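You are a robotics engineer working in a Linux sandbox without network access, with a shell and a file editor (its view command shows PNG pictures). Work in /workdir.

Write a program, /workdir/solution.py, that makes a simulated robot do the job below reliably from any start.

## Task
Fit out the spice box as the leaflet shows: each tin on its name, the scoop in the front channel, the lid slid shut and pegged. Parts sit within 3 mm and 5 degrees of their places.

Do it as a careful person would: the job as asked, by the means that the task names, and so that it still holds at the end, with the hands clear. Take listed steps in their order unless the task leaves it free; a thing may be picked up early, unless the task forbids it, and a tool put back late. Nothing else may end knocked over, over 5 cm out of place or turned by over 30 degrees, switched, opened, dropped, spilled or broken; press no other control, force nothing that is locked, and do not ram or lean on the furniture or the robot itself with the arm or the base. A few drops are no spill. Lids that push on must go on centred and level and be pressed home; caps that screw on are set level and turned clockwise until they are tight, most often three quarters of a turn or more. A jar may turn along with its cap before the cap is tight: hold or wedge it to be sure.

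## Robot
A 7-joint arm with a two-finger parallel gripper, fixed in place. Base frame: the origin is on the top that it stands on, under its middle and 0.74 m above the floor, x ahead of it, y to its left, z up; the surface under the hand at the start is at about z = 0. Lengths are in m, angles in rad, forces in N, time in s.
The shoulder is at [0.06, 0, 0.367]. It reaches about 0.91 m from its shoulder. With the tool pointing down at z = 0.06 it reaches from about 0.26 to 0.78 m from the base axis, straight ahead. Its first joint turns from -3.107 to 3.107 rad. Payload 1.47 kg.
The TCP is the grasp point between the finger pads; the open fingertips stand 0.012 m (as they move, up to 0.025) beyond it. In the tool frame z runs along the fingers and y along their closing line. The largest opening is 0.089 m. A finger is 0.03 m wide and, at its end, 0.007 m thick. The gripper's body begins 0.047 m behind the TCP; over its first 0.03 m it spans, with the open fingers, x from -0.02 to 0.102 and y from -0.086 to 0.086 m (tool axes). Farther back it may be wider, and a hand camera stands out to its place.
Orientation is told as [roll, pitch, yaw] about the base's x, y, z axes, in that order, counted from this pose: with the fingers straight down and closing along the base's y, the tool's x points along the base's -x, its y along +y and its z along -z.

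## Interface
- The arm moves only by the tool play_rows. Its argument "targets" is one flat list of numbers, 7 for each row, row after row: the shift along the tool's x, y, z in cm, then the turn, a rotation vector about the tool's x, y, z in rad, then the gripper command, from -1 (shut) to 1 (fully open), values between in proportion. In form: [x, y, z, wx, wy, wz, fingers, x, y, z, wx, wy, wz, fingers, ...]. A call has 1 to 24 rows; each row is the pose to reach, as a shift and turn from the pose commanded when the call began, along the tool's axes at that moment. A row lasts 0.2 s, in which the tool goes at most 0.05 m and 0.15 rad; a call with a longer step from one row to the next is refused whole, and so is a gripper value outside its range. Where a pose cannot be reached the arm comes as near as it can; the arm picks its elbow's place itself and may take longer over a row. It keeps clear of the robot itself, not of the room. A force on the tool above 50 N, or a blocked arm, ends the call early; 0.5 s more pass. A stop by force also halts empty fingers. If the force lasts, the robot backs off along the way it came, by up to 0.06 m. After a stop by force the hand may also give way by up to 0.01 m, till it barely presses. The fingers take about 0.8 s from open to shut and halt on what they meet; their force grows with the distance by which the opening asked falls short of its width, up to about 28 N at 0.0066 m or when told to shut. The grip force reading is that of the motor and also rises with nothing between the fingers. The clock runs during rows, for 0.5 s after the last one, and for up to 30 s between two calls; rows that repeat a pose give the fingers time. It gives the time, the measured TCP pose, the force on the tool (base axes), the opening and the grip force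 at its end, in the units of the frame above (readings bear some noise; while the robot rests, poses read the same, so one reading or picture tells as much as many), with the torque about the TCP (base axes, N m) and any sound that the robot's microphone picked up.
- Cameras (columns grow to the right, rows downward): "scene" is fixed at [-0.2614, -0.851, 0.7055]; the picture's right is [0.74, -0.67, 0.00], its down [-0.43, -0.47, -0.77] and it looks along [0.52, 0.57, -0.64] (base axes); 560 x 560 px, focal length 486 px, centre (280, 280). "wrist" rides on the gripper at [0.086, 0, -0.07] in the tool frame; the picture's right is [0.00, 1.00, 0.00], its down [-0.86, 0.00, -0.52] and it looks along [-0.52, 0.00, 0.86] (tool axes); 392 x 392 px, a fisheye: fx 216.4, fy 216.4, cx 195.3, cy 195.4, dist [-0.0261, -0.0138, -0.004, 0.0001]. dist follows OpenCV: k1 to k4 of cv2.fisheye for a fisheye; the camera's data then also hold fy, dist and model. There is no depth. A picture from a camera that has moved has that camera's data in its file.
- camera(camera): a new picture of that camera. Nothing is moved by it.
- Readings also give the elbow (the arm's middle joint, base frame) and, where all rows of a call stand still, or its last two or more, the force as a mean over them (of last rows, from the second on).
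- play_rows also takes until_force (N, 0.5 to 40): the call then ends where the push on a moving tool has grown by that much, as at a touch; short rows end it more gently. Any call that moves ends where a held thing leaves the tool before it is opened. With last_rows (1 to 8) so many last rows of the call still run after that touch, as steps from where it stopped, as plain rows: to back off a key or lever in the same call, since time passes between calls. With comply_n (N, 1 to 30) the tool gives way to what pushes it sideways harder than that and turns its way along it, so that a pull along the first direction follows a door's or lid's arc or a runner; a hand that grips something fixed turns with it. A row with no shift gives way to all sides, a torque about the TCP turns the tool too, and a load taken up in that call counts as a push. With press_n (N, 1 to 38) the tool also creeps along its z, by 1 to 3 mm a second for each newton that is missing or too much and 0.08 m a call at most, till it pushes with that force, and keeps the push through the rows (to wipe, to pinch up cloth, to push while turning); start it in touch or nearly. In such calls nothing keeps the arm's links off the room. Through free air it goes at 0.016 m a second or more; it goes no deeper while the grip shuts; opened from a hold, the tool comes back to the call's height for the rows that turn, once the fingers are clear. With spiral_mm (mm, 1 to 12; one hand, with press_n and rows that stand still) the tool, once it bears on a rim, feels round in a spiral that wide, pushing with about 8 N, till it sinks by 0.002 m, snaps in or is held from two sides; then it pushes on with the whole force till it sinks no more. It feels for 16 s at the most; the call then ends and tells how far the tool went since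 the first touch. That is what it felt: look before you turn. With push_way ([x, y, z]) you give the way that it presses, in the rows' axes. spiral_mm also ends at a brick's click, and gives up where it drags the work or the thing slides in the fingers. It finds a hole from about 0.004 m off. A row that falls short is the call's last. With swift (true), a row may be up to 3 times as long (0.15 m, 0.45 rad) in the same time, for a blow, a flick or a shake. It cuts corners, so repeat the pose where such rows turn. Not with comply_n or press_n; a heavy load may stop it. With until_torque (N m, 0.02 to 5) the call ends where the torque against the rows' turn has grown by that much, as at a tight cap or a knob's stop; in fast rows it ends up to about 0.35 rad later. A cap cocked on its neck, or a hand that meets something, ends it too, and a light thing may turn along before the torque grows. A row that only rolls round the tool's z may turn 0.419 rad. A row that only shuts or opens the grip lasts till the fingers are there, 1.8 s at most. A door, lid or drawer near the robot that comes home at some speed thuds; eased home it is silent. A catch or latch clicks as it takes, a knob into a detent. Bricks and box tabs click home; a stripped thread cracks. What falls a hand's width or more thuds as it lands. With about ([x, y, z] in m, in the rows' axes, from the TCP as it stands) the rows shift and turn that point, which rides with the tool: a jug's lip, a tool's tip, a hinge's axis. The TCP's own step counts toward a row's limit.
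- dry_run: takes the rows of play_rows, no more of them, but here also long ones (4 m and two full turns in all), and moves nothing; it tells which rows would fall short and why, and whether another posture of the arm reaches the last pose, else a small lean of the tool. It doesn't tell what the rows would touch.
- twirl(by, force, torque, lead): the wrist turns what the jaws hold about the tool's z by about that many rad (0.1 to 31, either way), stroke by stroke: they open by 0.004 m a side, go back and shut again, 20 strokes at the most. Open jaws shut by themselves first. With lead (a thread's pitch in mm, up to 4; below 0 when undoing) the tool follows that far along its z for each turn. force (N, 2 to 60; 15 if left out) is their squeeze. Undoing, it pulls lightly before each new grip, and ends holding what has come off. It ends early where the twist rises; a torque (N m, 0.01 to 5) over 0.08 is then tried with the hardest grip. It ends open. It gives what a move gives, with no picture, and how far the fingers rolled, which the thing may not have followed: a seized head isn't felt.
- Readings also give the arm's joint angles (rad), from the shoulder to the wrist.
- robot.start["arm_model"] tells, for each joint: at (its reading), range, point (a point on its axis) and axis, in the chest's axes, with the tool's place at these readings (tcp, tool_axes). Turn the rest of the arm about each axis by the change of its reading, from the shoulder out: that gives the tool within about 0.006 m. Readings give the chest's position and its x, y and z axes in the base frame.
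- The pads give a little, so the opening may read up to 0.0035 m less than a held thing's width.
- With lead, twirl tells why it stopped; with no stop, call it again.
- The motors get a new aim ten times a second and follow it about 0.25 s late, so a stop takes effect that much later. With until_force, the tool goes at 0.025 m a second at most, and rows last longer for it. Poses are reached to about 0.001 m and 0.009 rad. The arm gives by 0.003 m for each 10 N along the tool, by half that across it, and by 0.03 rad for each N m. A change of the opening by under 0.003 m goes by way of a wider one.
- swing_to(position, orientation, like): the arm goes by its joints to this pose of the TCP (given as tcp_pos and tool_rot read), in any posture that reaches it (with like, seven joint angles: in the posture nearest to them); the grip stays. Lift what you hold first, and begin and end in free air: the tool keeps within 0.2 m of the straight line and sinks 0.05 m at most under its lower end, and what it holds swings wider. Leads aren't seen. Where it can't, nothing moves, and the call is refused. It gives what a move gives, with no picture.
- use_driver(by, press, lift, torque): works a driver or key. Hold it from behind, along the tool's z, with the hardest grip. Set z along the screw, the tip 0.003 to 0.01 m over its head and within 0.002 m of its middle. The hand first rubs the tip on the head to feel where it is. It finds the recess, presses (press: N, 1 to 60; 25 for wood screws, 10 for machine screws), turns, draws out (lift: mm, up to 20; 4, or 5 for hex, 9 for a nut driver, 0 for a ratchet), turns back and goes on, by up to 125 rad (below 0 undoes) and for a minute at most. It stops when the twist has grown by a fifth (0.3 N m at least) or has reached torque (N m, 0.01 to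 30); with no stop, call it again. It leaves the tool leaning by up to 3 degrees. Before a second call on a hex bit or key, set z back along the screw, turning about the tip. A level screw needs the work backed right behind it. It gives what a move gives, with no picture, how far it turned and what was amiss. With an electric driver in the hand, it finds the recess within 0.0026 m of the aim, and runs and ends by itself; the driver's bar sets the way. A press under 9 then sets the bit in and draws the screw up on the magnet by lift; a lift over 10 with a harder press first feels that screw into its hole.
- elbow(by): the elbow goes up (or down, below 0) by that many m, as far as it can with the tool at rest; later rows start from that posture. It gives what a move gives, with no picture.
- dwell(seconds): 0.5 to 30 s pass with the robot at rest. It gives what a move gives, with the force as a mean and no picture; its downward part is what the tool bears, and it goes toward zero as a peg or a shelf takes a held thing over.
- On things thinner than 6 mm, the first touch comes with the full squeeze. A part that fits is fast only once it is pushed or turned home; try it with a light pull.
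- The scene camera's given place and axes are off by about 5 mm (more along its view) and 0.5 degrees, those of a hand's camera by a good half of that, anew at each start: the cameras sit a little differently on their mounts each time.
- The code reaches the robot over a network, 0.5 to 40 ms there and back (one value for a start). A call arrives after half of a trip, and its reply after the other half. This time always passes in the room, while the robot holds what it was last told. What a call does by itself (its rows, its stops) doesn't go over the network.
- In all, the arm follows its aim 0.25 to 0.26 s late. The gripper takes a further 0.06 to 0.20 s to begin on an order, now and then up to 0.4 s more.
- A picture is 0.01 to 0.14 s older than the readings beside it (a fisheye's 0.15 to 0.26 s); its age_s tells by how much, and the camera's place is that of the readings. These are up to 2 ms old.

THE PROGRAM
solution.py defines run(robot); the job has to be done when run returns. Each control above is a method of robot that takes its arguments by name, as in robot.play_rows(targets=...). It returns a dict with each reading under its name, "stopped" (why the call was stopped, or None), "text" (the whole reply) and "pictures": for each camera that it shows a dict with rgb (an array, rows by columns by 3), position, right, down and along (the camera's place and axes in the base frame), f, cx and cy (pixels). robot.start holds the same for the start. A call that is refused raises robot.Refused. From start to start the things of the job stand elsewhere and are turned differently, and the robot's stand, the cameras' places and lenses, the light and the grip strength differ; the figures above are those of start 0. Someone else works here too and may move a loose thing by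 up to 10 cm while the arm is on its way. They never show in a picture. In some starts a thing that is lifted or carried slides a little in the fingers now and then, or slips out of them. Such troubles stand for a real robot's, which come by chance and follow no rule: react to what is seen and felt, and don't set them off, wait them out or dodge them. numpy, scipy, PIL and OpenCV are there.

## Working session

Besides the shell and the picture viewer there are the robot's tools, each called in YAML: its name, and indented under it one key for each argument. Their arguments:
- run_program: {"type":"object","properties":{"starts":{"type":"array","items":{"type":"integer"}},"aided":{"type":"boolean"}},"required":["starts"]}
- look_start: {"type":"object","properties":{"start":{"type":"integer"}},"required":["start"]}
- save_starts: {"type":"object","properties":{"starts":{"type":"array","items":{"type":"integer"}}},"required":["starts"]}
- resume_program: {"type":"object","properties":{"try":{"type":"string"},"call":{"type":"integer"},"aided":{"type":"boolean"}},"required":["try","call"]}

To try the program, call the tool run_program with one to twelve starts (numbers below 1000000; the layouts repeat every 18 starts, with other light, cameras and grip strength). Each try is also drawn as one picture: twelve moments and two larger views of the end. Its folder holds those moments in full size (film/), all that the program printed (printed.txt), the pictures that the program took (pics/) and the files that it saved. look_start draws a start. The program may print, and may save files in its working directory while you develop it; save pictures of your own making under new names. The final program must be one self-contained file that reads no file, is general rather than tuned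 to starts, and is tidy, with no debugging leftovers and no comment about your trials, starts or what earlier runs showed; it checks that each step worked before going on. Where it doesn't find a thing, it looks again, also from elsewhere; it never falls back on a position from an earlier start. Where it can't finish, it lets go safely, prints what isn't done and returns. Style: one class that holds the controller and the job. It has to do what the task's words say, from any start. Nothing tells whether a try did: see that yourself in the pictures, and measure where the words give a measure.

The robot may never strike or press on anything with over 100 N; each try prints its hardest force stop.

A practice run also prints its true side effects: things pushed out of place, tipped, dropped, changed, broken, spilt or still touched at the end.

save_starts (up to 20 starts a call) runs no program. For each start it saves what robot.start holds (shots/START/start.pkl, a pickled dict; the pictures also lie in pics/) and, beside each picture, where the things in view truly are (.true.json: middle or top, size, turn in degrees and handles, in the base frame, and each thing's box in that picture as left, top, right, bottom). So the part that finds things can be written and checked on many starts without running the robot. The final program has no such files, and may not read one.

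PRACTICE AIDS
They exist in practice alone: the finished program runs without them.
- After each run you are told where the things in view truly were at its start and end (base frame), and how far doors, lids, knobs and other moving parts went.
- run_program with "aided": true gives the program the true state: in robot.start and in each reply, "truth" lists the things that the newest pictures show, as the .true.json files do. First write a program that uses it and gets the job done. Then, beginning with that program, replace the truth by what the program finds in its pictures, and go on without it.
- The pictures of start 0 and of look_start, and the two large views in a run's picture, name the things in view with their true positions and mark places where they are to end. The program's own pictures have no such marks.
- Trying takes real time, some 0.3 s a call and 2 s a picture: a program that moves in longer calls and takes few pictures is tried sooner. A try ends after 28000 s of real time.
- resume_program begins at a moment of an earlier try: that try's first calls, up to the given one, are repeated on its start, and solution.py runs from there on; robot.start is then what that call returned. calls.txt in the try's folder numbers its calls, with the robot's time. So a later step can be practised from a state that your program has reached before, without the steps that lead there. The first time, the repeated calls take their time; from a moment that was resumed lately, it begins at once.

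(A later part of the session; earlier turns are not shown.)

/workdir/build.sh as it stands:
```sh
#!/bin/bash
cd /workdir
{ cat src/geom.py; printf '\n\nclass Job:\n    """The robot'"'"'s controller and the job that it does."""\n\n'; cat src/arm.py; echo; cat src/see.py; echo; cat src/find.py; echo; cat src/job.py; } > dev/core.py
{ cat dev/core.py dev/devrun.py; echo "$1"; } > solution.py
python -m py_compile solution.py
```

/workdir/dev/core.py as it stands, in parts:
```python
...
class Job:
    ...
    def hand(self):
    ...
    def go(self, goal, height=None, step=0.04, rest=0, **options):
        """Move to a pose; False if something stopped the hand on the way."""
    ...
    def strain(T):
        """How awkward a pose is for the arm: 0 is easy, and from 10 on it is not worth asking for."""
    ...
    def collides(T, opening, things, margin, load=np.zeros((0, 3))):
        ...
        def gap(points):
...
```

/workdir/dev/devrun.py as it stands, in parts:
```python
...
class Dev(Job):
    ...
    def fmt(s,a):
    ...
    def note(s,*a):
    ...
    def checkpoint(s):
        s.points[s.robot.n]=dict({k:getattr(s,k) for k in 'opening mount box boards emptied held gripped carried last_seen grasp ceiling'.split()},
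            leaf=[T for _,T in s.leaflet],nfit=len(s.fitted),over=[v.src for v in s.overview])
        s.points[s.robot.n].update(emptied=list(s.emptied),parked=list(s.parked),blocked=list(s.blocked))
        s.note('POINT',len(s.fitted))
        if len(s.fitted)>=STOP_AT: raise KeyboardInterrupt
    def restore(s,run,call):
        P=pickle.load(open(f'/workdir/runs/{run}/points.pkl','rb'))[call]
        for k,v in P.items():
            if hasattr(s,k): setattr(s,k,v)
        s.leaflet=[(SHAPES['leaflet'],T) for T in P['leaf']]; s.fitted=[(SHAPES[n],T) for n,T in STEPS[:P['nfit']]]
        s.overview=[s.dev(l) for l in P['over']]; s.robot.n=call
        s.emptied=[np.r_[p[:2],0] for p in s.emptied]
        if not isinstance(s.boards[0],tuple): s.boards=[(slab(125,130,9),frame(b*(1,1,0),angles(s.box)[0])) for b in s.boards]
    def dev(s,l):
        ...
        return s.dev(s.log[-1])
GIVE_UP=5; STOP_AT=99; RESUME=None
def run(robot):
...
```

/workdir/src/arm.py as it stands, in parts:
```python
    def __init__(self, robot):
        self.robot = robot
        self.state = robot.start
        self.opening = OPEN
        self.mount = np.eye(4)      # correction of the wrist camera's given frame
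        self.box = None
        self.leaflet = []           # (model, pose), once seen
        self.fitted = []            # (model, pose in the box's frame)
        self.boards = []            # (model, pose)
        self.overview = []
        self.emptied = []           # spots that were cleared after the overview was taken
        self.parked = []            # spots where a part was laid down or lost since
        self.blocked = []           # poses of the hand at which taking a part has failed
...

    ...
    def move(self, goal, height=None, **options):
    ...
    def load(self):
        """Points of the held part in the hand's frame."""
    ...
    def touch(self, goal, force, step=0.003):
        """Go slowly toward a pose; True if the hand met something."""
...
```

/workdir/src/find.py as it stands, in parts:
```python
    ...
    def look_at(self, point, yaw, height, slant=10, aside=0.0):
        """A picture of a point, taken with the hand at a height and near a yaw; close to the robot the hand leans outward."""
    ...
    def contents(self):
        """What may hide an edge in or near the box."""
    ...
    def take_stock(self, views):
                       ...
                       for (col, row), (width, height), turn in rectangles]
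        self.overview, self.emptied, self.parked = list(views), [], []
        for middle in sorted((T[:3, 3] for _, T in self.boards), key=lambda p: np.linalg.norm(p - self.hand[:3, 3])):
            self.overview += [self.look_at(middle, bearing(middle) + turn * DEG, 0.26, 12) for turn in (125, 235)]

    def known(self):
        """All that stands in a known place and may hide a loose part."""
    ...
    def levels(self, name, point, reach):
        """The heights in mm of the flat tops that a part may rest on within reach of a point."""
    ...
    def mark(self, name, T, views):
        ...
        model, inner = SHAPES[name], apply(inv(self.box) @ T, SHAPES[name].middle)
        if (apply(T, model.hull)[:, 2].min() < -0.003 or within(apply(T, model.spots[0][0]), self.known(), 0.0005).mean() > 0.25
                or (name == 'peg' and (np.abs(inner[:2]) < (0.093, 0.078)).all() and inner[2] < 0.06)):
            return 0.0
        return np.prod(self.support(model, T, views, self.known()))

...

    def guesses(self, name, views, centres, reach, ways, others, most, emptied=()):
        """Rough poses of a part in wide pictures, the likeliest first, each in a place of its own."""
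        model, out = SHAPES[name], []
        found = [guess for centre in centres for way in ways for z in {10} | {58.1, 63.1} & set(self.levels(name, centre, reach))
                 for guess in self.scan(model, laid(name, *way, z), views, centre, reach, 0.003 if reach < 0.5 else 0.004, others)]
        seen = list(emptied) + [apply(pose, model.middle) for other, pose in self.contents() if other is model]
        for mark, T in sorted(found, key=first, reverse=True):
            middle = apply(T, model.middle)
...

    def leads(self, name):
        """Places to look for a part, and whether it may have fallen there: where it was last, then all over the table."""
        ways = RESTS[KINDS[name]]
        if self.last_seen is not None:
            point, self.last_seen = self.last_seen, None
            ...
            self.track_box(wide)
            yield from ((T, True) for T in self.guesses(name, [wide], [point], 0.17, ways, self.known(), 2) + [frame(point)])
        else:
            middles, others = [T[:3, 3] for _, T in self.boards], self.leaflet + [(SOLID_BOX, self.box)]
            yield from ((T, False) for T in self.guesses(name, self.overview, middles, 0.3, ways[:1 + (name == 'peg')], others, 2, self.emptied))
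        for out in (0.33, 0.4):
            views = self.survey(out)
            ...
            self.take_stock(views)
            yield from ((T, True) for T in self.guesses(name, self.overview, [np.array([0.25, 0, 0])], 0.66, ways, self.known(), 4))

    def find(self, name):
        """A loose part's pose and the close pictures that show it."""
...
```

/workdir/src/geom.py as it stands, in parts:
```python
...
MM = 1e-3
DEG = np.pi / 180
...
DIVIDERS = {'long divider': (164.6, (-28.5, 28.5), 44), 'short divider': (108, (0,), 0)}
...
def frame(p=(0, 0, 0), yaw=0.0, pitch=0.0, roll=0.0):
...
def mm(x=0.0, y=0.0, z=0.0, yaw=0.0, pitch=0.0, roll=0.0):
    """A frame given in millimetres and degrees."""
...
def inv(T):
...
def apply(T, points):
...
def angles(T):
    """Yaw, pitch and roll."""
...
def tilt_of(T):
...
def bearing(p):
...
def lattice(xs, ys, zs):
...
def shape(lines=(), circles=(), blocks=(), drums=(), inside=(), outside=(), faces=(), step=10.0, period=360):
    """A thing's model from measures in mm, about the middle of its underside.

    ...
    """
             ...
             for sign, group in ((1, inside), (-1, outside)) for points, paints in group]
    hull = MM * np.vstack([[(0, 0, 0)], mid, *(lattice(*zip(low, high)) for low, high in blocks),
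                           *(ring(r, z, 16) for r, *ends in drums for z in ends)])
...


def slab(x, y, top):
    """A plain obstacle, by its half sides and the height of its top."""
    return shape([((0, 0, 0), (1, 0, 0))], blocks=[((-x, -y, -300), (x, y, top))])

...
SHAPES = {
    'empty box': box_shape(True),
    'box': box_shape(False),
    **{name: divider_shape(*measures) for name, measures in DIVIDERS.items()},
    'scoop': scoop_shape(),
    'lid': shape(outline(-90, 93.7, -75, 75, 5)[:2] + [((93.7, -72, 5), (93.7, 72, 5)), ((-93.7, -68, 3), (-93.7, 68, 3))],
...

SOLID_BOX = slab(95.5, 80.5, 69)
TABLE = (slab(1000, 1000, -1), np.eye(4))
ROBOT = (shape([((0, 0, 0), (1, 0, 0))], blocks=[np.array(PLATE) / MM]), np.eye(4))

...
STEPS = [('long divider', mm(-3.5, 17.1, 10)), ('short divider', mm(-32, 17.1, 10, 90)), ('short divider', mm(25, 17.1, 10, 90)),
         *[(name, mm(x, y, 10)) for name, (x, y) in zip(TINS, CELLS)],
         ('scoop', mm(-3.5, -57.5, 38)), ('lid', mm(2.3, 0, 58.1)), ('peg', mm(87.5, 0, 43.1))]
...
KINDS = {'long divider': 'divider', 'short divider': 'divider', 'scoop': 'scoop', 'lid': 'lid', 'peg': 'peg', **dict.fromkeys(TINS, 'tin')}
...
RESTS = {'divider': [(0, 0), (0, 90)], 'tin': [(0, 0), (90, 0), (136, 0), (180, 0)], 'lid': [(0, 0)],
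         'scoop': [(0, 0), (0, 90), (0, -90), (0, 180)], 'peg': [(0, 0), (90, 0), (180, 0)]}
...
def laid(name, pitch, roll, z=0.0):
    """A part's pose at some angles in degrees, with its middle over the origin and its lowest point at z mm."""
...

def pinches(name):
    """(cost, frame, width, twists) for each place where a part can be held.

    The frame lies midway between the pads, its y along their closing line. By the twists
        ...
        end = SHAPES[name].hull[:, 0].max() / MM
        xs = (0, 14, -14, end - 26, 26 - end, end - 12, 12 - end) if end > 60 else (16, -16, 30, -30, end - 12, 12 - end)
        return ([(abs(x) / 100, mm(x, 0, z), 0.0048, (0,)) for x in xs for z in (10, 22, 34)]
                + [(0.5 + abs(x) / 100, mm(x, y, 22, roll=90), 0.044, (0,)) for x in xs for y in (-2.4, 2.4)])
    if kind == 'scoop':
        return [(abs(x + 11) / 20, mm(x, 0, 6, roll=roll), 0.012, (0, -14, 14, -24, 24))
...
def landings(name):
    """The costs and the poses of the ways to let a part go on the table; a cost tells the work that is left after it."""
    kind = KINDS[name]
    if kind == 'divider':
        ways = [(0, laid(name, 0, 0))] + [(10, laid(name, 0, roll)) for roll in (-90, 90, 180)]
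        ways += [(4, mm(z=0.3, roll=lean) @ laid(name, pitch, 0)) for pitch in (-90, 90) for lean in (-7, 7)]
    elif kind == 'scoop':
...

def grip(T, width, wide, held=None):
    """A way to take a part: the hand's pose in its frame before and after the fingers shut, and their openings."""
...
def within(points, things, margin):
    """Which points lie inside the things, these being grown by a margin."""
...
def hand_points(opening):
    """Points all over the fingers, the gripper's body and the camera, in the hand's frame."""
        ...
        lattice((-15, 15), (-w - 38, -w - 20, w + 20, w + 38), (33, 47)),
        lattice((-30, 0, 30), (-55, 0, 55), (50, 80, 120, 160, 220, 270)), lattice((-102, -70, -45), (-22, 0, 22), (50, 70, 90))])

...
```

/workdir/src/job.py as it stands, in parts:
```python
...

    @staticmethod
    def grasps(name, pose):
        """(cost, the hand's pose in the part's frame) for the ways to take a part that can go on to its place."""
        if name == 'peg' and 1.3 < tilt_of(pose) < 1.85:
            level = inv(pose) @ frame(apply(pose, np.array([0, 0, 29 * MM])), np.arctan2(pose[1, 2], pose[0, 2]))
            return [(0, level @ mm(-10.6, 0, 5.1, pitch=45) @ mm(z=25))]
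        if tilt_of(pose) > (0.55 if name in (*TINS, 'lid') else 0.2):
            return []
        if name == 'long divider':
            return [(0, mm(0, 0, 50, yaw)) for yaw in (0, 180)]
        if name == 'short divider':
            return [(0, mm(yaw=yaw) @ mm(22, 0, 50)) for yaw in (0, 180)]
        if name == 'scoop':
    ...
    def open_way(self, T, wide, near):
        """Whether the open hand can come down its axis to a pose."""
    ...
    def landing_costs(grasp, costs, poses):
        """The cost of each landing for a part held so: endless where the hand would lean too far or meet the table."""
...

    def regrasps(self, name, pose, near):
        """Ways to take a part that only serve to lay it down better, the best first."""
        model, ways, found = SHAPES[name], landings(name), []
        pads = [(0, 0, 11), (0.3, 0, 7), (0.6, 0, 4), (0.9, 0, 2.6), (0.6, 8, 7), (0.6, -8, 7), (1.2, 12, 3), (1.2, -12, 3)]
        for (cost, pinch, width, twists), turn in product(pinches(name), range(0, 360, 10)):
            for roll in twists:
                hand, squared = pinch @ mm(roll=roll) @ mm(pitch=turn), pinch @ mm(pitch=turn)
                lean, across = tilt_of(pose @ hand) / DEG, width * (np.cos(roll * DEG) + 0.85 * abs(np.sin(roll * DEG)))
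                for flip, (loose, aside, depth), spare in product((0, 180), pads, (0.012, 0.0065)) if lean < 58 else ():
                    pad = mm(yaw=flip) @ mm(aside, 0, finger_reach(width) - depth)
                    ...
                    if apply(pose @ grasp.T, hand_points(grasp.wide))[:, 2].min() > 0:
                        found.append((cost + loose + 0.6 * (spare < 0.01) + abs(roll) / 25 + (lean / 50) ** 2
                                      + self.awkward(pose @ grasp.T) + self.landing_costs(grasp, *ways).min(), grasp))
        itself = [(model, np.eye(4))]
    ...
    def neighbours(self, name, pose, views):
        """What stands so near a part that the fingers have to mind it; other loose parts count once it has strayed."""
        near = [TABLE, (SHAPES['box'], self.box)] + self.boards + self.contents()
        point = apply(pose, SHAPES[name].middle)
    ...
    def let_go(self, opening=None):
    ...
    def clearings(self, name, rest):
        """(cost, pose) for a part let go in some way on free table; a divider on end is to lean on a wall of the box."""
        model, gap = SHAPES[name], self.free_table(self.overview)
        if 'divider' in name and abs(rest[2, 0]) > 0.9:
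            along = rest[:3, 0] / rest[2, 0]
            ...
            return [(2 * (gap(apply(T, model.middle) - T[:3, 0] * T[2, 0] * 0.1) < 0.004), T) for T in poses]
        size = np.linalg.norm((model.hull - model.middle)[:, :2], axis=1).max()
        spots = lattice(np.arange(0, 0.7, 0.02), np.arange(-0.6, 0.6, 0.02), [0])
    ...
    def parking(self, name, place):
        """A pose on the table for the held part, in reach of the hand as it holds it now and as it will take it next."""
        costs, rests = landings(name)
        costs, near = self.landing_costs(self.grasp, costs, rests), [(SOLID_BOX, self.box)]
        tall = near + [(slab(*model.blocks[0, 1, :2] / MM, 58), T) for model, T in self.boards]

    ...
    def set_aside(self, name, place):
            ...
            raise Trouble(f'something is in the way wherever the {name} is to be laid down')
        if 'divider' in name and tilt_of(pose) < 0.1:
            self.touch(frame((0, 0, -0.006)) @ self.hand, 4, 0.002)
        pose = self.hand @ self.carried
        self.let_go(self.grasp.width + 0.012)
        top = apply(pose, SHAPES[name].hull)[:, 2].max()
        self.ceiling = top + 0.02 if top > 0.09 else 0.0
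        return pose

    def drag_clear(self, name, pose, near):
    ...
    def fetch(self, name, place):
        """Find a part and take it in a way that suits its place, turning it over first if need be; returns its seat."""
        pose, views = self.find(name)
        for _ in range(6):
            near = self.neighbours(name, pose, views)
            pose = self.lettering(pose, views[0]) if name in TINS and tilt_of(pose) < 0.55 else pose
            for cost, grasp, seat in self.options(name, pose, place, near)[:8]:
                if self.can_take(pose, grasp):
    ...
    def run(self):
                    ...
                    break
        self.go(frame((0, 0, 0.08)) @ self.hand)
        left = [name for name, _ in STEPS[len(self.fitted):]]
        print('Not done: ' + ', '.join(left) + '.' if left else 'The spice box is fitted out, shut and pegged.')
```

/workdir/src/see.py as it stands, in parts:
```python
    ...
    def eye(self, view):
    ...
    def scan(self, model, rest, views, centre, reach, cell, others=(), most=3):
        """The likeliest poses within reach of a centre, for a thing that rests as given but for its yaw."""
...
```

View /workdir/v/a.png

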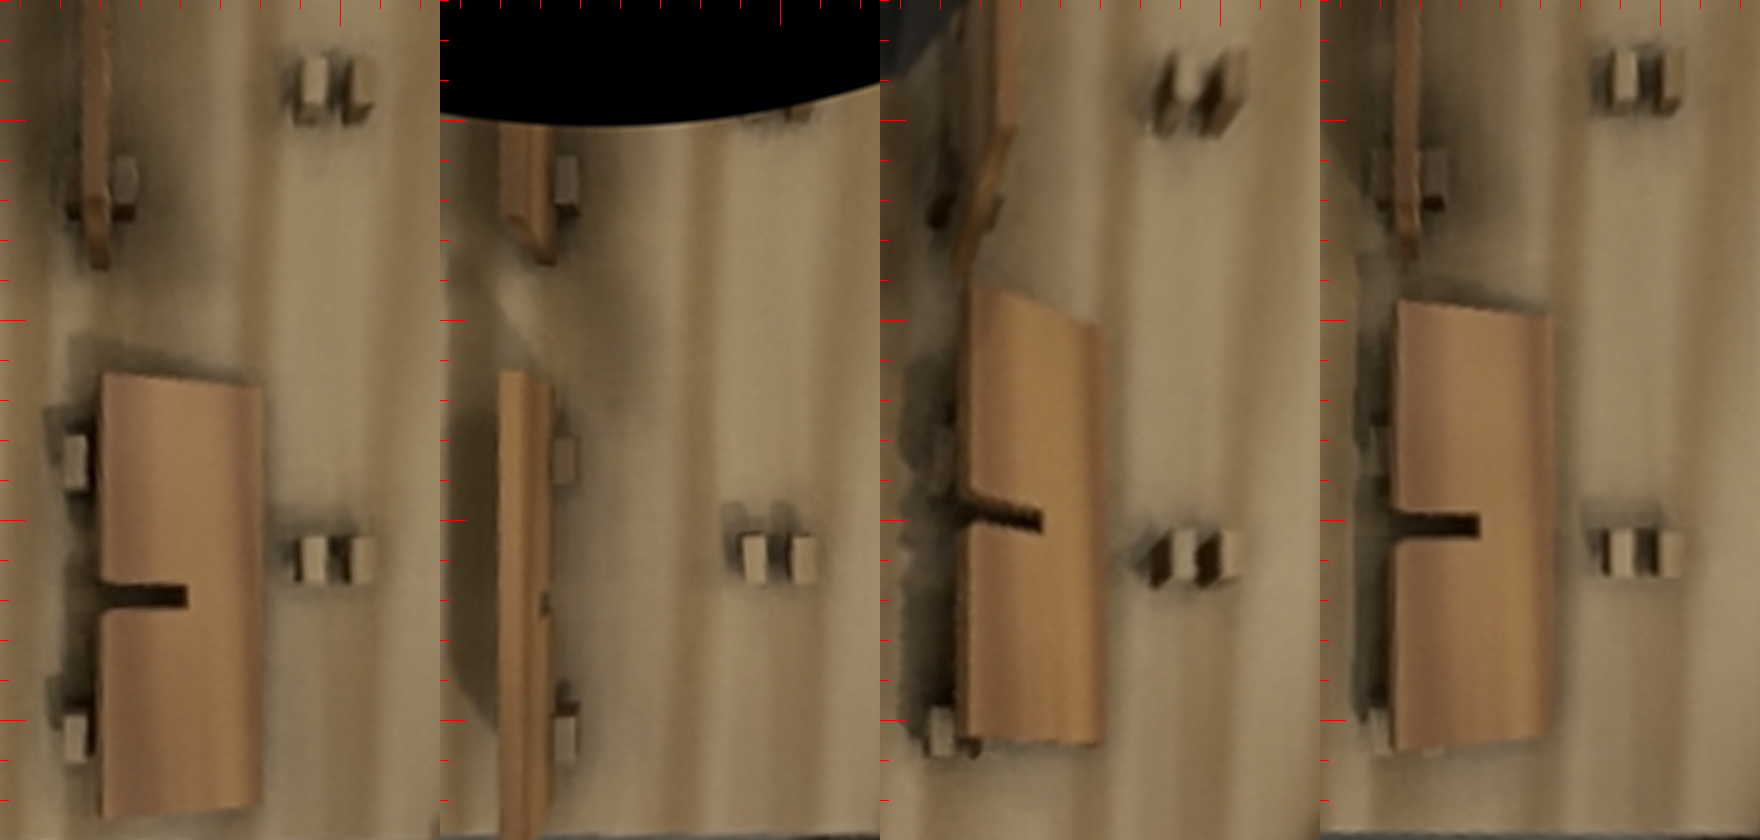

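```bash
cd /workdir; python - <<'E'
p='src/geom.py'; s=open(p).read()
s=s.replace('''def pinches(name):
    """(cost, frame, width, twists) for each place where a part can be held.
''','''def pinches(name, pose):
    """(cost, frame, width, twists) for each place where a part can be held as it lies.
''')
s=s.replace('''        xs = (0, 14, -14, end - 26, 26 - end, end - 12, 12 - end) if end > 60 else (16, -16, 30, -30, end - 12, 12 - end)
        return ([(abs(x) / 100, mm(x, 0, z), 0.0048, (0,)) for x in xs for z in (10, 22, 34)]
                + [(0.5 + abs(x) / 100, mm(x, y, 22, roll=90), 0.044, (0,)) for x in xs for y in (-2.4, 2.4)])
''','''        xs = [side * x for x in ((0, 14) if end > 60 else (16,)) + (end - 26, end - 14) for side in (-1, 1)]
        yaw, pitch, roll = angles(pose)
        flat, steep = abs(np.sin(roll)), abs(np.cos(roll))
        lower_edge = inv(pose) @ frame(apply(pose, SHAPES[name].middle), yaw, pitch) @ mm(z=2.4 * flat - 22 * steep)
        return ([(abs(x) / 100, mm(x, 0, z), 0.0048, (0,)) for x in set(xs) for z in (10, 22, 34)]
                + [(0.5 + abs(x) / 40, lower_edge @ mm(x), round(0.044 * flat + 0.0048 * steep, 4), (0,))
                   for x in (0, -8, 8, -18, 18, -32, 32) if flat > 0.78 and abs(pitch) < 1])
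''')
s=s.replace('''[(10, laid(name, 0, roll)) for roll in (-90, 90, 180)]
        ways += [(4, mm(z=0.3, roll=lean) @ laid(name, pitch, 0)) for pitch in (-90, 90) for lean in (-7, 7)]''','''[(10, laid(name, 0, side * roll)) for roll in (70, 90, 110, 180) for side in (-1, 1)]
        ways += [(4, mm(z=0.5, roll=lean) @ laid(name, pitch, 0)) for pitch in (-90, 90) for lean in (-12, 12)]''')
s=s.replace('''SOLID_BOX = slab''','''CLIPS = {name: shape(blocks=[((x - 6.5, -9, 0), (x + 6.5, 9, 13)) for x in (-at, at)]) for name, at in zip(DIVIDERS, (60, 35))}
SOLID_BOX = slab''')
s=s.replace("""    hull = MM * np.vstack([[(0, 0, 0)], mid, *(""","""    hull = MM * np.vstack([(0, 0, 0), *mid, *(""")
s=s.replace("return shape([((0, 0, 0), (1, 0, 0))], blocks=[((-x","return shape(blocks=[((-x")
s=s.replace("ROBOT = (shape([((0, 0, 0), (1, 0, 0))], blocks=","ROBOT = (shape(blocks=")
open(p,'w').write(s)

p='src/arm.py'; s=open(p).read()
s=s.replace("""        self.overview = []
""","""        self.clips = []             # (model, pose) of the holders that dividers were taken from
        self.overview = []
""")
open(p,'w').write(s)

p='src/job.py'; s=open(p).read()
s=s.replace("product(pinches(name), range","product(pinches(name, pose), range")
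s=s.replace("""                for flip, (loose, aside, depth), spare in product((0, 180), pads, (0.012, 0.0065)) if lean < 58 else ():""",
"""                for flip, (loose, aside, depth), (tight, spare) in product((0, 180), pads, spares) if lean < 58 else ():""")
s=s.replace("cost + loose + 0.6 * (spare < 0.01) + abs(roll)","cost + loose + tight + abs(roll)")
s=s.replace("""(1.2, 12, 3), (1.2, -12, 3)]
""","""(1.2, 12, 3), (1.2, -12, 3)]
        spares = [(0, 0.03 if self.ceiling else 0.012), (0.6, 0.0065)]
""")
s=s.replace("""self.box)] + self.boards + self.contents()""","""self.box)] + self.boards + self.clips + self.contents()""")
s=s.replace("""        pose, views = self.find(name)
        for _ in range(6):
""","""        pose, views = self.find(name)
        if name in CLIPS and len(views) == 1 and pose[2, 3] > 0.008:
            self.clips.append((CLIPS[name], pose))
        for _ in range(6):
""")
s=s.replace("""        if 'divider' in name and tilt_of(pose) < 0.1:
            self.touch(frame((0, 0, -0.006)) @ self.hand, 4, 0.002)
""","""        if 'divider' in name and tilt_of(pose) < 0.1:
            self.touch(frame((0, 0, -0.006)) @ self.hand, 4, 0.002)
        elif 'divider' in name and abs(pose[2, 0]) > 0.9:
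            self.move(mm(z=1.5) @ self.hand)
            self.touch(frame(0.05 * pose[:3, 0] * pose[2, 0] * (1, 1, 0)) @ self.hand, 0.7, 0.001)
            self.touch(mm(z=-4) @ self.hand, 0.7, 0.001)
        self.note('laid', self.hand @ self.carried)
""")
open(p,'w').write(s)

p='src/find.py'; s=open(p).read()
s=s.replace("""        if (apply(T, model.hull)[:, 2].min() < -0.003 or within(apply(T, model.spots[0][0]), self.known(), 0.0005).mean() > 0.25
                or (name == 'peg' and (np.abs(inner[:2]) < (0.093, 0.078)).all() and inner[2] < 0.06)):
            return 0.0
""","""        if apply(T, model.hull)[:, 2].min() < -0.003 or within(apply(T, model.spots[0][0]), self.known(), 0.0005).mean() > 0.25:
            return 0.0
        if name == 'peg' and (np.abs(inner[:2]) < (0.093, 0.078)).all() and (inner[2] < 0.06 or np.hypot(*inner[:2]) < 0.02):
            return 0.0
""")
s=s.replace('''    def guesses(self, name, views, centres, reach, ways, others, most, emptied=()):
        """Rough poses of a part in wide pictures, the likeliest first, each in a place of its own."""
        model, out = SHAPES[name], []
        found = [guess for centre in centres for way in ways for z in {10} | {58.1, 63.1} & set(self.levels(name, centre, reach))
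                 for guess in self.scan(model, laid(name, *way, z), views, centre, reach, 0.003 if reach < 0.5 else 0.004, others)]
        seen = list(emptied) + [apply(pose, model.middle) for other, pose in self.contents() if other is model]
''','''    def guesses(self, name, views, centres, reach, most, fallen):
        """Rough poses of a part in wide pictures, the likeliest first, each in a place of its own."""
        model, ways, out = SHAPES[name], RESTS[KINDS[name]], []
        ways, others = (ways, self.known()) if fallen else (ways[:1 + (name == 'peg')], self.leaflet + [(SOLID_BOX, self.box)])
        seen = [apply(pose, model.middle) for other, pose in self.contents() if other is model] + self.emptied * (not fallen)
        seen += [self.box[:3, 3]] * (name == 'peg')
        found = [guess for centre in centres for way in ways for z in {10} | {58.1, 63.1} & set(self.levels(name, centre, reach) * fallen)
                 for guess in self.scan(model, laid(name, *way, z), views, centre, reach, 0.003 if reach < 0.5 else 0.004, others, 3 + 2 * len(seen))]
''')
s=s.replace('''        ways = RESTS[KINDS[name]]
        if self.last_seen is not None:''','''        if self.last_seen is not None:''')
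s=s.replace("self.guesses(name, [wide], [point], 0.17, ways, self.known(), 2)","self.guesses(name, [wide], [point], 0.17, 2, True)")
s=s.replace('''            middles, others = [T[:3, 3] for _, T in self.boards], self.leaflet + [(SOLID_BOX, self.box)]
            yield from ((T, False) for T in self.guesses(name, self.overview, middles, 0.3, ways[:1 + (name == 'peg')], others, 2, self.emptied))
''','''            yield from ((T, False) for T in self.guesses(name, self.overview, [T[:3, 3] for _, T in self.boards], 0.3, 2, False))
''')
s=s.replace("[np.array([0.25, 0, 0])], 0.66, ways, self.known(), 4)","[np.array([0.25, 0, 0])], 0.66, 4, True)")
open(p,'w').write(s)
p='dev/devrun.py'; s=open(p).read()
s=s.replace("s.points[s.robot.n].update(emptied","s.points[s.robot.n].update(clipped=[(n,T) for m,T in s.clips for n in CLIPS if CLIPS[n] is m],emptied")
s=s.replace("        s.overview=[s.dev(l) for l in P['over']]","        s.clips=[(CLIPS[n],T) for n,T in P.get('clipped',CLIPPED)]\n        s.overview=[s.dev(l) for l in P['over']]")
s=s.replace("GIVE_UP=5;","CLIPPED=[]; GIVE_UP=5;")
open(p,'w').write(s)
E
./build.sh; cat > dev/g1.py <<'E'
exec(open('/workdir/dev/lg.py').read())
exec(open('/workdir/dev/devrun.py').read())
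import time
class R1: start={}; Refused=Exception
def restored(run,call):
    J=Dev(R1()); J.state={'t':0,'tcp_pos':[.3,0,.3],'tool_rot':[0,0,3.14]}; J.restore(run,call); return J
if __name__=='__main__':
  for run in sys.argv[1:]:
    P=pickle.load(open(f'/workdir/runs/{run}/points.pkl','rb')); call=min(c for c in P if P[c]['nfit']==11)
    J=restored(run,call); t=time.time()
    J.guesses('peg',J.overview,[T[:3,3] for _,T in J.boards],.3,4,False); print(run,time.time()-t); print('\n'.join(J.lines))
E
python dev/g1.py 031_start16 031_start9 031_start5
```

```text
031_start16 4.19239616394043
   0 c536 v-1 guess peg 0.26 <197.8 298.3 17.0|0.0 90.0 -136.6>
   0 c536 v-1 guess peg 0.22 <113.5 312.8 17.0|0.0 90.0 -12.4>
   0 c536 v-1 guess peg 0.21 <120.7 360.1 17.0|0.0 90.0 24.8>
   0 c536 v-1 guess peg 0.2 <207.7 352.3 17.0|0.0 90.0 161.4>
031_start9 4.082867860794067
   0 c551 v-1 guess peg 0.56 <264.0 -208.0 10.0|0.0 0.0 0.0>
   0 c551 v-1 guess peg 0.22 <307.1 527.1 17.0|0.0 90.0 99.3>
   0 c551 v-1 guess peg 0.19 <336.1 446.8 17.0|0.0 90.0 -161.4>
   0 c551 v-1 guess peg 0.18 <271.8 468.3 17.0|0.0 90.0 12.4>
031_start5 4.644968748092651
   0 c690 v-1 guess peg 0.35 <337.1 562.7 10.0|0.0 0.0 0.0>
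   0 c690 v-1 guess peg 0.28 <223.0 -281.0 10.0|0.0 0.0 0.0>
   0 c690 v-1 guess peg 0.2 <296.0 493.9 17.0|0.0 90.0 136.6>
   0 c690 v-1 guess peg 0.19 <248.9 426.2 17.0|0.0 90.0 -24.8>
```

```bash
cd /workdir; python - <<'E'
p='src/find.py'; s=open(p).read()
s=s.replace('''        self.overview, self.emptied, self.parked = list(views), [], []
        for middle in sorted((T[:3, 3] for _, T in self.boards), key=lambda p: np.linalg.norm(p - self.hand[:3, 3])):
            self.overview += [self.look_at(middle, bearing(middle) + turn * DEG, 0.26, 12) for turn in (125, 235)]
''','''        self.overview, self.emptied, self.parked = views + self.view_boards(), [], []

    def view_boards(self):
        middles = sorted((T[:3, 3] for _, T in self.boards), key=lambda p: np.linalg.norm(p - self.hand[:3, 3]))
        return [self.look_at(middle, bearing(middle) + turn * DEG, 0.26, 12) for middle in middles for turn in (125, 235)]
''')
s=s.replace('''            yield from ((T, False) for T in self.guesses(name, self.overview, [T''','''            # The tins' knobs look much like the peg, so it is sought in new pictures.
            views = self.view_boards() if name == 'peg' else self.overview
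            yield from ((T, False) for T in self.guesses(name, views, [T''')
s=s.replace("others, 3 + 2 * len(seen))]","others, 3 + len(seen))]")
open(p,'w').write(s)
E
./build.sh; cat > dev/g2.py <<'E'
exec(open('/workdir/dev/g1.py').read().rsplit('if __name__',1)[0])
for run in sys.argv[1:]:
    P=pickle.load(open(f'/workdir/runs/{run}/points.pkl','rb')); call=min(c for c in P if P[c]['nfit']==11)
    J=restored(run,call); B=J.boards[0][1][:3,3]
    vs=sorted(J.overview[4:],key=lambda v:np.linalg.norm(J.eye(v)-B))[:2]
    J.guesses('peg',vs,[B],.3,8,False); print(run,B); print('\n'.join(J.lines))
E
python dev/g2.py 031_start16 031_start5
cat > dev/g3.py <<'E'
exec(open('/workdir/dev/g1.py').read().rsplit('if __name__',1)[0])
J=restored('031_start2',173); J.clips=[(CLIPS['long divider'],mm(355.8,-45.7,10,90.1)),(CLIPS['short divider'],mm(415.9,24.5,10,90.1))]
near=[TABLE,(SHAPES['box'],J.box)]+J.boards+J.clips+[(SHAPES['short divider'],mm(416,-117,10,90))]
for pose in (mm(415.7,23.5,28.7,-89.8,-.1,111),mm(417.3,19.6,26.5,-90.1,-.1,105.1),mm(420,0,2.4,-89.8,0,90)@mm(0,0,0)@np.eye(4)):
    t=time.time(); J.lines=[]
    if pose[2,3]<.005: pose=mm(200,-400,2.4,-89.8,0,90)
    for g in islice(J.regrasps('short divider',pose,near),5): J.note('   ',pose@g.T,round(tilt_of(pose@g.T)/DEG))
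    print(time.time()-t); print('\n'.join(J.lines))
E
python dev/g3.py
```

```text
031_start16 [ 0.57708667 -0.07776208  0.        ]
   0 c536 v-1 guess peg 0.19 <614.3 -210.6 17.0|0.0 90.0 74.5>
   0 c536 v-1 guess peg 0.05 <586.1 -203.8 10.0|0.0 0.0 0.0>
   0 c536 v-1 guess peg 0.03 <559.1 -161.8 10.0|0.0 0.0 0.0>
031_start5 [ 0.292 -0.08   0.   ]
   0 c690 v-1 guess peg 0.43 <226.0 -275.0 10.0|0.0 0.0 0.0>
   0 c690 v-1 guess peg 0.23 <199.5 -309.6 17.0|0.0 90.0 -49.7>
   0 c690 v-1 guess peg 0.03 <208.0 -197.0 10.0|0.0 0.0 0.0>
   0 c690 v-1 guess peg 0.03 <223.0 -146.0 10.0|0.0 0.0 0.0>
   0 c690 v-1 guess peg 0.02 <391.0 31.0 10.0|0.0 0.0 0.0>
   0 c690 v-1 guess peg 0.02 <367.0 -41.0 10.0|0.0 0.0 0.0>
1.2553141117095947
   0 c173 v-1 regrasp 7.2 <-8.1 17.0 15.5|-28.3 -10.3 -108.4> 0.0428 0.0548
   0 c173 v-1     <395.1 31.5 39.0|-89.8 29.9 0.0> 30
   0 c173 v-1 regrasp 7.3 <-16.1 15.7 16.0|-131.9 -15.9 103.9> 0.0428 0.0548
   0 c173 v-1     <395.1 39.5 37.6|90.2 50.1 -0.0> 50
   0 c173 v-1 regrasp 7.4 <-14.0 16.7 15.6|-38.1 -13.3 -106.4> 0.0428 0.0548
   0 c173 v-1     <395.1 37.4 38.6|-89.8 39.9 0.0> 40
   0 c173 v-1 regrasp 7.5 <-17.9 17.0 15.5|28.3 10.3 -108.4> 0.0428 0.0548
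   0 c173 v-1     <395.1 41.3 39.0|-89.8 -30.1 0.0> 30
   0 c173 v-1 regrasp 7.5 <-9.9 15.7 16.0|-48.1 -15.9 -103.9> 0.0428 0.0548
   0 c173 v-1     <395.1 33.4 37.6|-89.8 49.9 0.0> 50
1.414522647857666
   0 c173 v-1 regrasp 7.3 <-16.0 18.3 17.1|-131.0 -11.5 99.8> 0.0437 0.0557
   0 c173 v-1     <396.1 35.6 39.7|89.9 50.1 -0.0> 50
   0 c173 v-1 regrasp 7.4 <-14.0 19.3 16.8|-39.0 -9.6 -101.7> 0.0437 0.0557
   0 c173 v-1     <396.1 33.7 40.7|-90.1 39.9 0.0> 40
   0 c173 v-1 regrasp 7.4 <-22.0 19.3 16.8|39.0 9.6 -101.7> 0.0437 0.0557
   0 c173 v-1     <396.1 41.6 40.7|-90.1 -40.1 0.0> 40
   0 c173 v-1 regrasp 7.4 <-22.0 19.3 16.8|-141.0 -9.6 101.7> 0.0437 0.0557
   0 c173 v-1     <396.1 41.6 40.7|89.9 40.1 0.0> 40
   0 c173 v-1 regrasp 7.5 <-17.8 19.6 16.7|29.1 7.5 -103.2> 0.0437 0.0557
   0 c173 v-1     <396.1 37.5 41.1|-90.1 -30.1 0.0> 30
0.24085116386413574
   0 c173 v-1 regrasp 6.9 <3.9 25.8 22.0|140.0 0.0 90.0> 0.044 0.056
   0 c173 v-1     <178.0 -404.0 28.2|90.2 -40.0 0.0> 40
   0 c173 v-1 regrasp 6.9 <-3.9 25.8 22.0|-140.0 0.0 90.0> 0.044 0.056
   0 c173 v-1     <178.0 -396.1 28.2|90.2 40.0 -0.0> 40
   0 c173 v-1 regrasp 7.0 <0.2 26.1 22.0|-150.0 0.0 90.0> 0.044 0.056
   0 c173 v-1     <178.0 -400.2 28.5|90.2 30.0 -0.0> 30
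   0 c173 v-1 regrasp 7.0 <-0.2 26.1 22.0|150.0 0.0 90.0> 0.044 0.056
   0 c173 v-1     <178.0 -399.9 28.5|90.2 -30.0 -0.0> 30
   0 c173 v-1 regrasp 7.0 <3.4 21.5 22.0|170.0 0.0 90.0> 0.044 0.056
   0 c173 v-1     <178.0 -403.5 23.9|90.2 -10.0 0.0> 10
```

```bash
cd /workdir; ./build.sh "GIVE_UP=3; STOP_AT=2; RESUME=('031_start2',173); CLIPPED=[('long divider',mm(355.8,-45.7,10,90.1)),('short divider',mm(415.9,24.5,10,90.1))]"
```

```text
(no output)
```

resume_program:
  try: "031_start2"
  call: 173
  aided: true

```text
start 2: the program ran to its end; ended at 303 s after 28 calls; force stops 0; side effects: sp cross is still touched; picture: runs/032_start2/film.png
truly, at the start (base frame, m): spice box middle [0.248, 0.191, 0.035], turned -178.0 degrees; long divider middle [0.356, -0.047, 0.032], turned -90.0 degrees; short divider middle [0.416, 0.023, 0.032], turned -90.0 degrees; short divider middle [0.416, -0.117, 0.032], turned -90.0 degrees; turmeric tin middle [0.271, 0.54, 0.033], turned -92.0 degrees; chilli tin middle [0.327, 0.435, 0.033], turned -110.0 degrees; cumin tin middle [0.297, 0.618, 0.033], turned -101.0 degrees; kokum tin middle [0.352, 0.513, 0.033], turned -119.0 degrees; salt tin middle [0.258, 0.451, 0.033], turned -33.0 degrees; coriander tin middle [0.378, 0.591, 0.033], turned -128.0 degrees; spice scoop middle [0.191, 0.566, 0.022], turned -108.0 degrees; sliding lid middle [0.219, -0.023, 0.024], turned -90.0 degrees; lid peg middle [0.223, -0.192, 0.018], turned 159.0 degrees; tin board middle [0.281, 0.537, 0.008], turned -108.0 degrees; spice box leaflet middle [0.565, 0.365, 0.133], turned -93.0 degrees
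truly, at the end (base frame, m): spice box middle [0.269, 0.24, 0.035], turned 140.0 degrees; long divider middle [0.261, 0.225, 0.032], turned -40.0 degrees; short divider middle [0.396, 0.024, 0.096], turned -89.0 degrees; short divider middle [0.416, -0.117, 0.032], turned -90.0 degrees; turmeric tin middle [0.271, 0.54, 0.033], turned -92.0 degrees; chilli tin middle [0.327, 0.435, 0.033], turned -110.0 degrees; cumin tin middle [0.297, 0.618, 0.033], turned -101.0 degrees; kokum tin middle [0.352, 0.513, 0.033], turned -119.0 degrees; salt tin middle [0.258, 0.451, 0.033], turned -33.0 degrees; coriander tin middle [0.378, 0.591, 0.033], turned -128.0 degrees; spice scoop middle [0.191, 0.566, 0.022], turned -108.0 degrees; sliding lid middle [0.219, -0.023, 0.024], turned -90.0 degrees; lid peg middle [0.223, -0.192, 0.018], turned 159.0 degrees; divider board middle [0.291, -0.047, 0.016], turned -90.0 degrees; spice box leaflet middle [0.565, 0.365, 0.133], turned -93.0 degrees
Mishap: found no place to lay the short divider down.
Mishap: found no place to lay the short divider down.
Mishap: found no place to lay the short divider down.
fitted 1
```

```bash
cd /workdir; grep -v -E "UNREACH|guess|POINT" runs/032*/notes.txt | cut -c1-170; grep -c UNREACH runs/032*/notes.txt
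```

```text
 242 c174 v-1 STOP stopped in row 1: the held thing left the tool; the commanded pose is now the measured one <416.4 46.1 99.1|89.7 -0.1 -0.2>
 259 c188 v3 spot short divider 0.49 <417.4 23.2 12.4|-90.2 0.0 90.0>
 259 c188 v3 inspect short divider 0.69 <415.7 23.4 28.1|-90.0 -0.3 110.6>
 259 c188 v3 notches 0.952 0.01
 259 c188 v3 regrasp 7.2 <-8.1 17.2 15.6|-28.4 -10.1 -108.0> 0.0429 0.0549
 294 c196 v3 grip short divider 0.0426 <-0.6 1.0 -0.6|-0.2 0.1 -0.1> False
 297 c199 v3 TROUBLE found no place to lay the short divider down
 300 c200 v3 TROUBLE found no place to lay the short divider down
 303 c201 v3 TROUBLE found no place to lay the short divider down
0
```

```bash
cd /workdir; cat > dev/g4.py <<'E'
exec(open('/workdir/dev/g1.py').read().rsplit('if __name__',1)[0])
J=restored('032_start2',199); name='short divider'; place=STEPS[1][1]
J.state['tcp_pos']=[.396,.03,.1]; J.state['joint angles']=[0]*7
costs,rests=landings(name); costs=J.landing_costs(J.grasp,costs,rests); print(np.round(costs,1)); near=[(SOLID_BOX,J.box)]
print(fmt(J.box),fmt(J.leaflet[0][1]))
for k in np.argsort(costs)[:2]:
    print(k,fmt(rests[k]))
    for extra,T in J.clearings(name,rests[k])[:12]:
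        goal=T@inv(J.carried)
        print('  ',extra,fmt(T),fmt(goal),round(tilt_of(goal)/DEG),round(J.strain(goal),1),J.open_way(goal,J.grasp.wide,near),J.collides(goal,J.grasp.wide,J.leaflet,.02,J.load()))
E
python dev/g4.py
```

```text
[inf inf inf inf inf inf inf inf inf inf  5. inf inf]
<268.3 240.7 0.0|140.1 0.0 0.0> <564.0 372.0 0.0|-92.2 0.0 0.0>
10 <22.0 -11.2 53.3|-90.0 -78.0 90.0>
   0 <364.2 190.4 53.3|140.1 -78.0 90.0> <388.3 190.6 48.2|124.6 -48.5 -6.3> 49 0.0 False True
   0 <335.3 155.9 53.3|140.1 -78.0 90.0> <359.4 156.1 48.2|124.6 -48.5 -6.3> 49 0.0 False False
   2 <306.4 121.4 53.3|140.1 -78.0 90.0> <330.5 121.6 48.2|124.6 -48.5 -6.3> 49 0.0 False False
   0 <308.9 325.1 53.3|-129.9 -78.0 90.0> <308.8 349.3 48.2|-145.4 -48.5 -6.3> 49 0.0 False False
   0 <343.4 296.2 53.3|-129.9 -78.0 90.0> <343.3 320.4 48.2|-145.4 -48.5 -6.3> 49 0.2 False True
   0 <377.9 267.3 53.3|-129.9 -78.0 90.0> <377.8 291.5 48.2|-145.4 -48.5 -6.3> 49 0.6 False True
   0 <172.3 291.1 53.3|-39.9 -78.0 90.0> <148.2 290.9 48.2|-55.4 -48.5 -6.3> 49 0.0 False False
   0 <201.2 325.6 53.3|-39.9 -78.0 90.0> <177.1 325.4 48.2|-55.4 -48.5 -6.3> 49 0.0 False False
   0 <230.1 360.1 53.3|-39.9 -78.0 90.0> <206.0 359.9 48.2|-55.4 -48.5 -6.3> 49 0.0 False False
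   2 <227.6 156.3 53.3|50.1 -78.0 90.0> <227.7 132.2 48.2|34.6 -48.5 -6.3> 49 10.0 False False
   0 <193.1 185.2 53.3|50.1 -78.0 90.0> <193.2 161.1 48.2|34.6 -48.5 -6.3> 49 10.0 False False
   2 <158.6 214.1 53.3|50.1 -78.0 90.0> <158.7 190.0 48.2|34.6 -48.5 -6.3> 49 2.1 False False
0 <-0.0 -0.0 0.0|0.0 0.0 0.0>
   0.2885151642461796 <560.0 20.0 0.0|0.0 0.0 0.0> <551.1 36.9 15.6|-28.5 -10.2 -108.0> 108 14.1 False True
   0.2885151642461796 <560.0 20.0 0.0|20.0 0.0 0.0> <545.9 32.9 15.6|-8.5 -10.2 -108.0> 108 20.0 False True
   0.2885151642461796 <560.0 20.0 0.0|40.0 0.0 0.0> <542.3 27.3 15.6|11.5 -10.2 -108.0> 108 10.2 False True
   0.2885151642461796 <560.0 20.0 0.0|60.0 0.0 0.0> <540.9 20.8 15.6|31.5 -10.2 -108.0> 108 1.9 False True
   0.2885151642461796 <560.0 20.0 0.0|80.0 0.0 0.0> <541.8 14.2 15.6|51.5 -10.2 -108.0> 108 0.3 False False
   0.2885151642461796 <560.0 20.0 0.0|100.0 0.0 0.0> <544.9 8.3 15.6|71.5 -10.2 -108.0> 108 0.1 False False
   0.2885151642461796 <560.0 20.0 0.0|120.0 0.0 0.0> <549.8 3.8 15.6|91.5 -10.2 -108.0> 108 0.0 True False
   0.2885151642461796 <560.0 20.0 0.0|140.0 0.0 0.0> <555.9 1.3 15.6|111.5 -10.2 -108.0> 108 0.0 True False
   0.2885151642461796 <560.0 20.0 0.0|160.0 0.0 0.0> <562.6 1.1 15.6|131.5 -10.2 -108.0> 108 0.0 True False
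   0.2885151642461796 <560.0 20.0 0.0|180.0 0.0 0.0> <568.9 3.1 15.6|151.5 -10.2 -108.0> 108 0.0 True False
   0.2885151642461796 <560.0 20.0 0.0|-160.0 0.0 0.0> <574.1 7.1 15.6|171.5 -10.2 -108.0> 108 0.1 True False
   0.2885151642461796 <560.0 20.0 0.0|-140.0 0.0 0.0> <577.7 12.7 15.6|-168.5 -10.2 -108.0> 108 10.0 True False
```

```bash
cd /workdir; python - <<'E'
p='src/geom.py'; s=open(p).read()
s=s.replace('''        ways += [(4, mm(z=0.5, roll=lean) @ laid(name, pitch, 0)) for pitch in (-90, 90) for lean in (-12, 12)]''',
'''        ways += [(4, mm(-17.2, 0, 0.5, pitch=12) @ mm(yaw=yaw) @ laid(name, pitch, 0)) for pitch in (-90, 90) for yaw in (-90, 90)]''')
s=s.replace('''    """The costs and the poses of the ways to let a part go on the table; a cost tells the work that is left after it."""''',
'''    """The costs and the poses of the ways to let a part go on the table; a cost tells the work that is left after it.

    A divider that stands on end leans on a wall of the box, which is taken to begin at x = 0.
    """''')
s=s.replace("lattice((-30, 0, 30), (-55, 0, 55), (50, 80, 120, 160, 220, 270)), lattice((-102, -70, -45), (-22, 0, 22), (50, 70, 90))])",
"lattice((-33, 0, 33), (-57, 0, 57), (47, 80, 120, 160, 220, 270)), lattice((-108, -75, -45), (-26, 0, 26), (43, 70, 95))])")
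s=s.replace('''def grip(T, width''','''def on_end(name, T):
    return KINDS[name] == 'divider' and abs(T[2, 0]) > 0.9


def grip(T, width''')
open(p,'w').write(s)

p='src/job.py'; s=open(p).read()
a=s.index("    @staticmethod\n    def landing_costs"); b=s.index("    def regrasps")
s=s[:a]+'''    @staticmethod
    def landing_costs(name, grasp):
        """The cost of each landing for a part held so: endless where the hand would lean too far or meet the table or the box."""
        costs, poses = landings(name)
        lean = np.arccos(np.clip(poses[:, 2, :3] @ grasp.held[:3, 2], -1, 1)) / DEG
        points = apply(grasp.held, np.vstack([hand_points(grasp.width), hand_points(grasp.wide)]))
        x, z = (points @ poses[:, k, :3].T + poses[:, k, 3] for k in (0, 2))
        walled = ((x > -0.001) & (z < 0.072)).any(0) & (np.abs(poses[:, 2, 0]) > 0.9) & (name in DIVIDERS)
        drop = np.maximum(0, -z.min(0) / MM)
        return np.where((lean < 76) & (drop < 2.5) & ~walled, costs + (lean / 50) ** 2 + drop / 2, np.inf)

'''+s[b:]
s=s.replace("model, ways, found = SHAPES[name], landings(name), []","model, found = SHAPES[name], []")
s=s.replace("self.landing_costs(grasp, *ways).min()","self.landing_costs(name, grasp).min()")
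a=s.index("        if 'divider' in name and abs(rest[2, 0]) > 0.9:"); b=s.index("        size = np.linalg.norm((model.hull")
s=s[:a]+'''        if on_end(name, rest):
            walls = [self.box @ mm(yaw=yaw) @ mm(-4 - (80.5 if yaw % 180 else 95.5), y) for yaw in range(0, 360, 90) for y in (-45, -20, 20, 45)]
            return [(8 * (gap(apply(T, MM * lattice([-18], (-24, 0, 24), [0]))).min() < 0.003), T @ rest) for T in walls]
'''+s[b:]
s=s.replace('''        costs, rests = landings(name)
        costs, near = self.landing_costs(self.grasp, costs, rests), [(SOLID_BOX, self.box)]
''','''        costs, rests, near = self.landing_costs(name, self.grasp), landings(name)[1], [(SOLID_BOX, self.box)]
''')
s=s.replace("elif 'divider' in name and abs(pose[2, 0]) > 0.9:","elif on_end(name, pose):")
s=s.replace('''        self.go(frame((0, 0, 0.08)) @ self.hand)
''','''        with suppress(Trouble, self.robot.Refused):
            if self.held:
                self.touch(frame((0, 0, -self.hand[2, 3])) @ self.hand, 2, 0.005)
                self.let_go(self.grasp.wide)
            self.go(frame((0, 0, 0.08)) @ self.hand)
''')
open(p,'w').write(s)
E
./build.sh; python dev/g3.py;  ./build.sh "GIVE_UP=3; STOP_AT=2; RESUME=('031_start2',173); CLIPPED=[('long divider',mm(355.8,-45.7,10,90.1)),('short divider',mm(415.9,24.5,10,90.1))]"
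```

```text
1.3200113773345947
   0 c173 v-1 regrasp 12.8 <-8.1 17.0 15.5|-28.3 -10.3 -108.4> 0.0428 0.0548
   0 c173 v-1     <395.1 31.5 39.0|-89.8 29.9 0.0> 30
   0 c173 v-1 regrasp 12.9 <-8.1 17.0 15.5|151.7 10.3 108.4> 0.0428 0.0548
   0 c173 v-1     <395.1 31.5 39.0|90.2 -29.9 0.0> 30
   0 c173 v-1 regrasp 13.1 <-17.9 17.0 15.5|28.3 10.3 -108.4> 0.0428 0.0548
   0 c173 v-1     <395.1 41.3 39.0|-89.8 -30.1 0.0> 30
   0 c173 v-1 regrasp 13.2 <-17.9 17.0 15.5|-151.7 -10.3 108.4> 0.0428 0.0548
   0 c173 v-1     <395.1 41.3 39.0|90.2 30.1 0.0> 30
   0 c173 v-1 regrasp 13.4 <-8.1 17.0 15.5|-28.3 -10.3 -108.4> 0.0428 0.0493
   0 c173 v-1     <395.1 31.5 39.0|-89.8 29.9 0.0> 30
2.0786960124969482
   0 c173 v-1 regrasp 12.2 <-12.3 19.2 16.8|-19.4 -5.1 -104.2> 0.0437 0.0557
   0 c173 v-1     <396.1 31.9 40.7|-90.1 19.9 0.0> 20
   0 c173 v-1 regrasp 12.3 <-12.3 19.2 16.8|160.6 5.1 104.2> 0.0437 0.0557
   0 c173 v-1     <396.1 31.9 40.7|89.9 -19.9 0.0> 20
   0 c173 v-1 regrasp 12.8 <-12.3 19.2 16.8|-19.4 -5.1 -104.2> 0.0437 0.0502
   0 c173 v-1     <396.1 31.9 40.7|-90.1 19.9 0.0> 20
   0 c173 v-1 regrasp 12.9 <-12.3 19.2 16.8|160.6 5.1 104.2> 0.0437 0.0502
   0 c173 v-1     <396.1 31.9 40.7|89.9 -19.9 0.0> 20
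   0 c173 v-1 regrasp 13.0 <-18.2 19.6 16.7|-29.1 -7.5 -103.2> 0.0437 0.0557
   0 c173 v-1     <396.1 37.8 41.1|-90.1 29.9 0.0> 30
0.5275683403015137
   0 c173 v-1 regrasp 6.9 <-3.9 25.8 22.0|-140.0 0.0 90.0> 0.044 0.056
   0 c173 v-1     <178.0 -396.1 28.2|90.2 40.0 -0.0> 40
   0 c173 v-1 regrasp 7.0 <0.2 26.1 22.0|-150.0 0.0 90.0> 0.044 0.056
   0 c173 v-1     <178.0 -400.2 28.5|90.2 30.0 -0.0> 30
   0 c173 v-1 regrasp 7.0 <-0.2 26.1 22.0|150.0 0.0 90.0> 0.044 0.056
   0 c173 v-1     <178.0 -399.9 28.5|90.2 -30.0 -0.0> 30
   0 c173 v-1 regrasp 7.0 <-7.9 24.7 22.0|-130.0 0.0 90.0> 0.044 0.056
   0 c173 v-1     <178.0 -392.1 27.1|90.2 50.0 -0.0> 50
   0 c173 v-1 regrasp 7.1 <-11.9 25.8 22.0|-140.0 0.0 90.0> 0.044 0.056
   0 c173 v-1     <178.0 -388.1 28.2|90.2 40.0 -0.0> 40
```

resume_program:
  try: "031_start2"
  call: 173
  aided: true

```text
start 2: the program ran to its end; ended at 465 s after 133 calls; force stops 0; side effects: none; picture: runs/033_start2/film.png
truly, at the start (base frame, m): spice box middle [0.248, 0.191, 0.035], turned -178.0 degrees; long divider middle [0.356, -0.047, 0.032], turned -90.0 degrees; short divider middle [0.416, 0.023, 0.032], turned -90.0 degrees; short divider middle [0.416, -0.117, 0.032], turned -90.0 degrees; turmeric tin middle [0.271, 0.54, 0.033], turned -92.0 degrees; chilli tin middle [0.327, 0.435, 0.033], turned -110.0 degrees; cumin tin middle [0.297, 0.618, 0.033], turned -101.0 degrees; kokum tin middle [0.352, 0.513, 0.033], turned -119.0 degrees; salt tin middle [0.258, 0.451, 0.033], turned -33.0 degrees; coriander tin middle [0.378, 0.591, 0.033], turned -128.0 degrees; spice scoop middle [0.191, 0.566, 0.022], turned -108.0 degrees; sliding lid middle [0.219, -0.023, 0.024], turned -90.0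 degrees; lid peg middle [0.223, -0.192, 0.018], turned 159.0 degrees; tin board middle [0.281, 0.537, 0.008], turned -108.0 degrees; spice box leaflet middle [0.565, 0.365, 0.133], turned -93.0 degrees
truly, at the end (base frame, m): spice box middle [0.269, 0.24, 0.035], turned 140.0 degrees; long divider middle [0.261, 0.225, 0.032], turned -40.0 degrees; short divider middle [0.559, -0.039, 0.003], turned 102.0 degrees; short divider middle [0.282, 0.206, 0.032], turned 50.0 degrees; turmeric tin middle [0.271, 0.54, 0.033], turned -92.0 degrees; chilli tin middle [0.327, 0.435, 0.033], turned -110.0 degrees; cumin tin middle [0.297, 0.618, 0.033], turned -101.0 degrees; kokum tin middle [0.352, 0.513, 0.033], turned -119.0 degrees; salt tin middle [0.258, 0.451, 0.033], turned -33.0 degrees; coriander tin middle [0.378, 0.591, 0.033], turned -128.0 degrees; spice scoop middle [0.191, 0.566, 0.022], turned -108.0 degrees; sliding lid middle [0.219, -0.023, 0.024], turned -90.0 degrees; lid peg middle [0.223, -0.192, 0.018], turned 159.0 degrees; divider board middle [0.291, -0.047, 0.016], turned -90.0 degrees; spice box leaflet middle [0.588, 0.368, 0.133], turned -88.0 degrees; tin board middle [0.281, 0.537, 0.008], turned -108.0 degrees
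Mishap: the hand did not get to [ 0.555 -0.02   0.045]: stopped in row 2: the arm was blocked (hand on something outside); the commanded pose is now the measured one.
Mishap: the arm did not get to [ 0.563 -0.059  0.126]: stopped in row 4: the arm was blocked (hand on something outside); the commanded pose is now the measured one.
fitted 2
```

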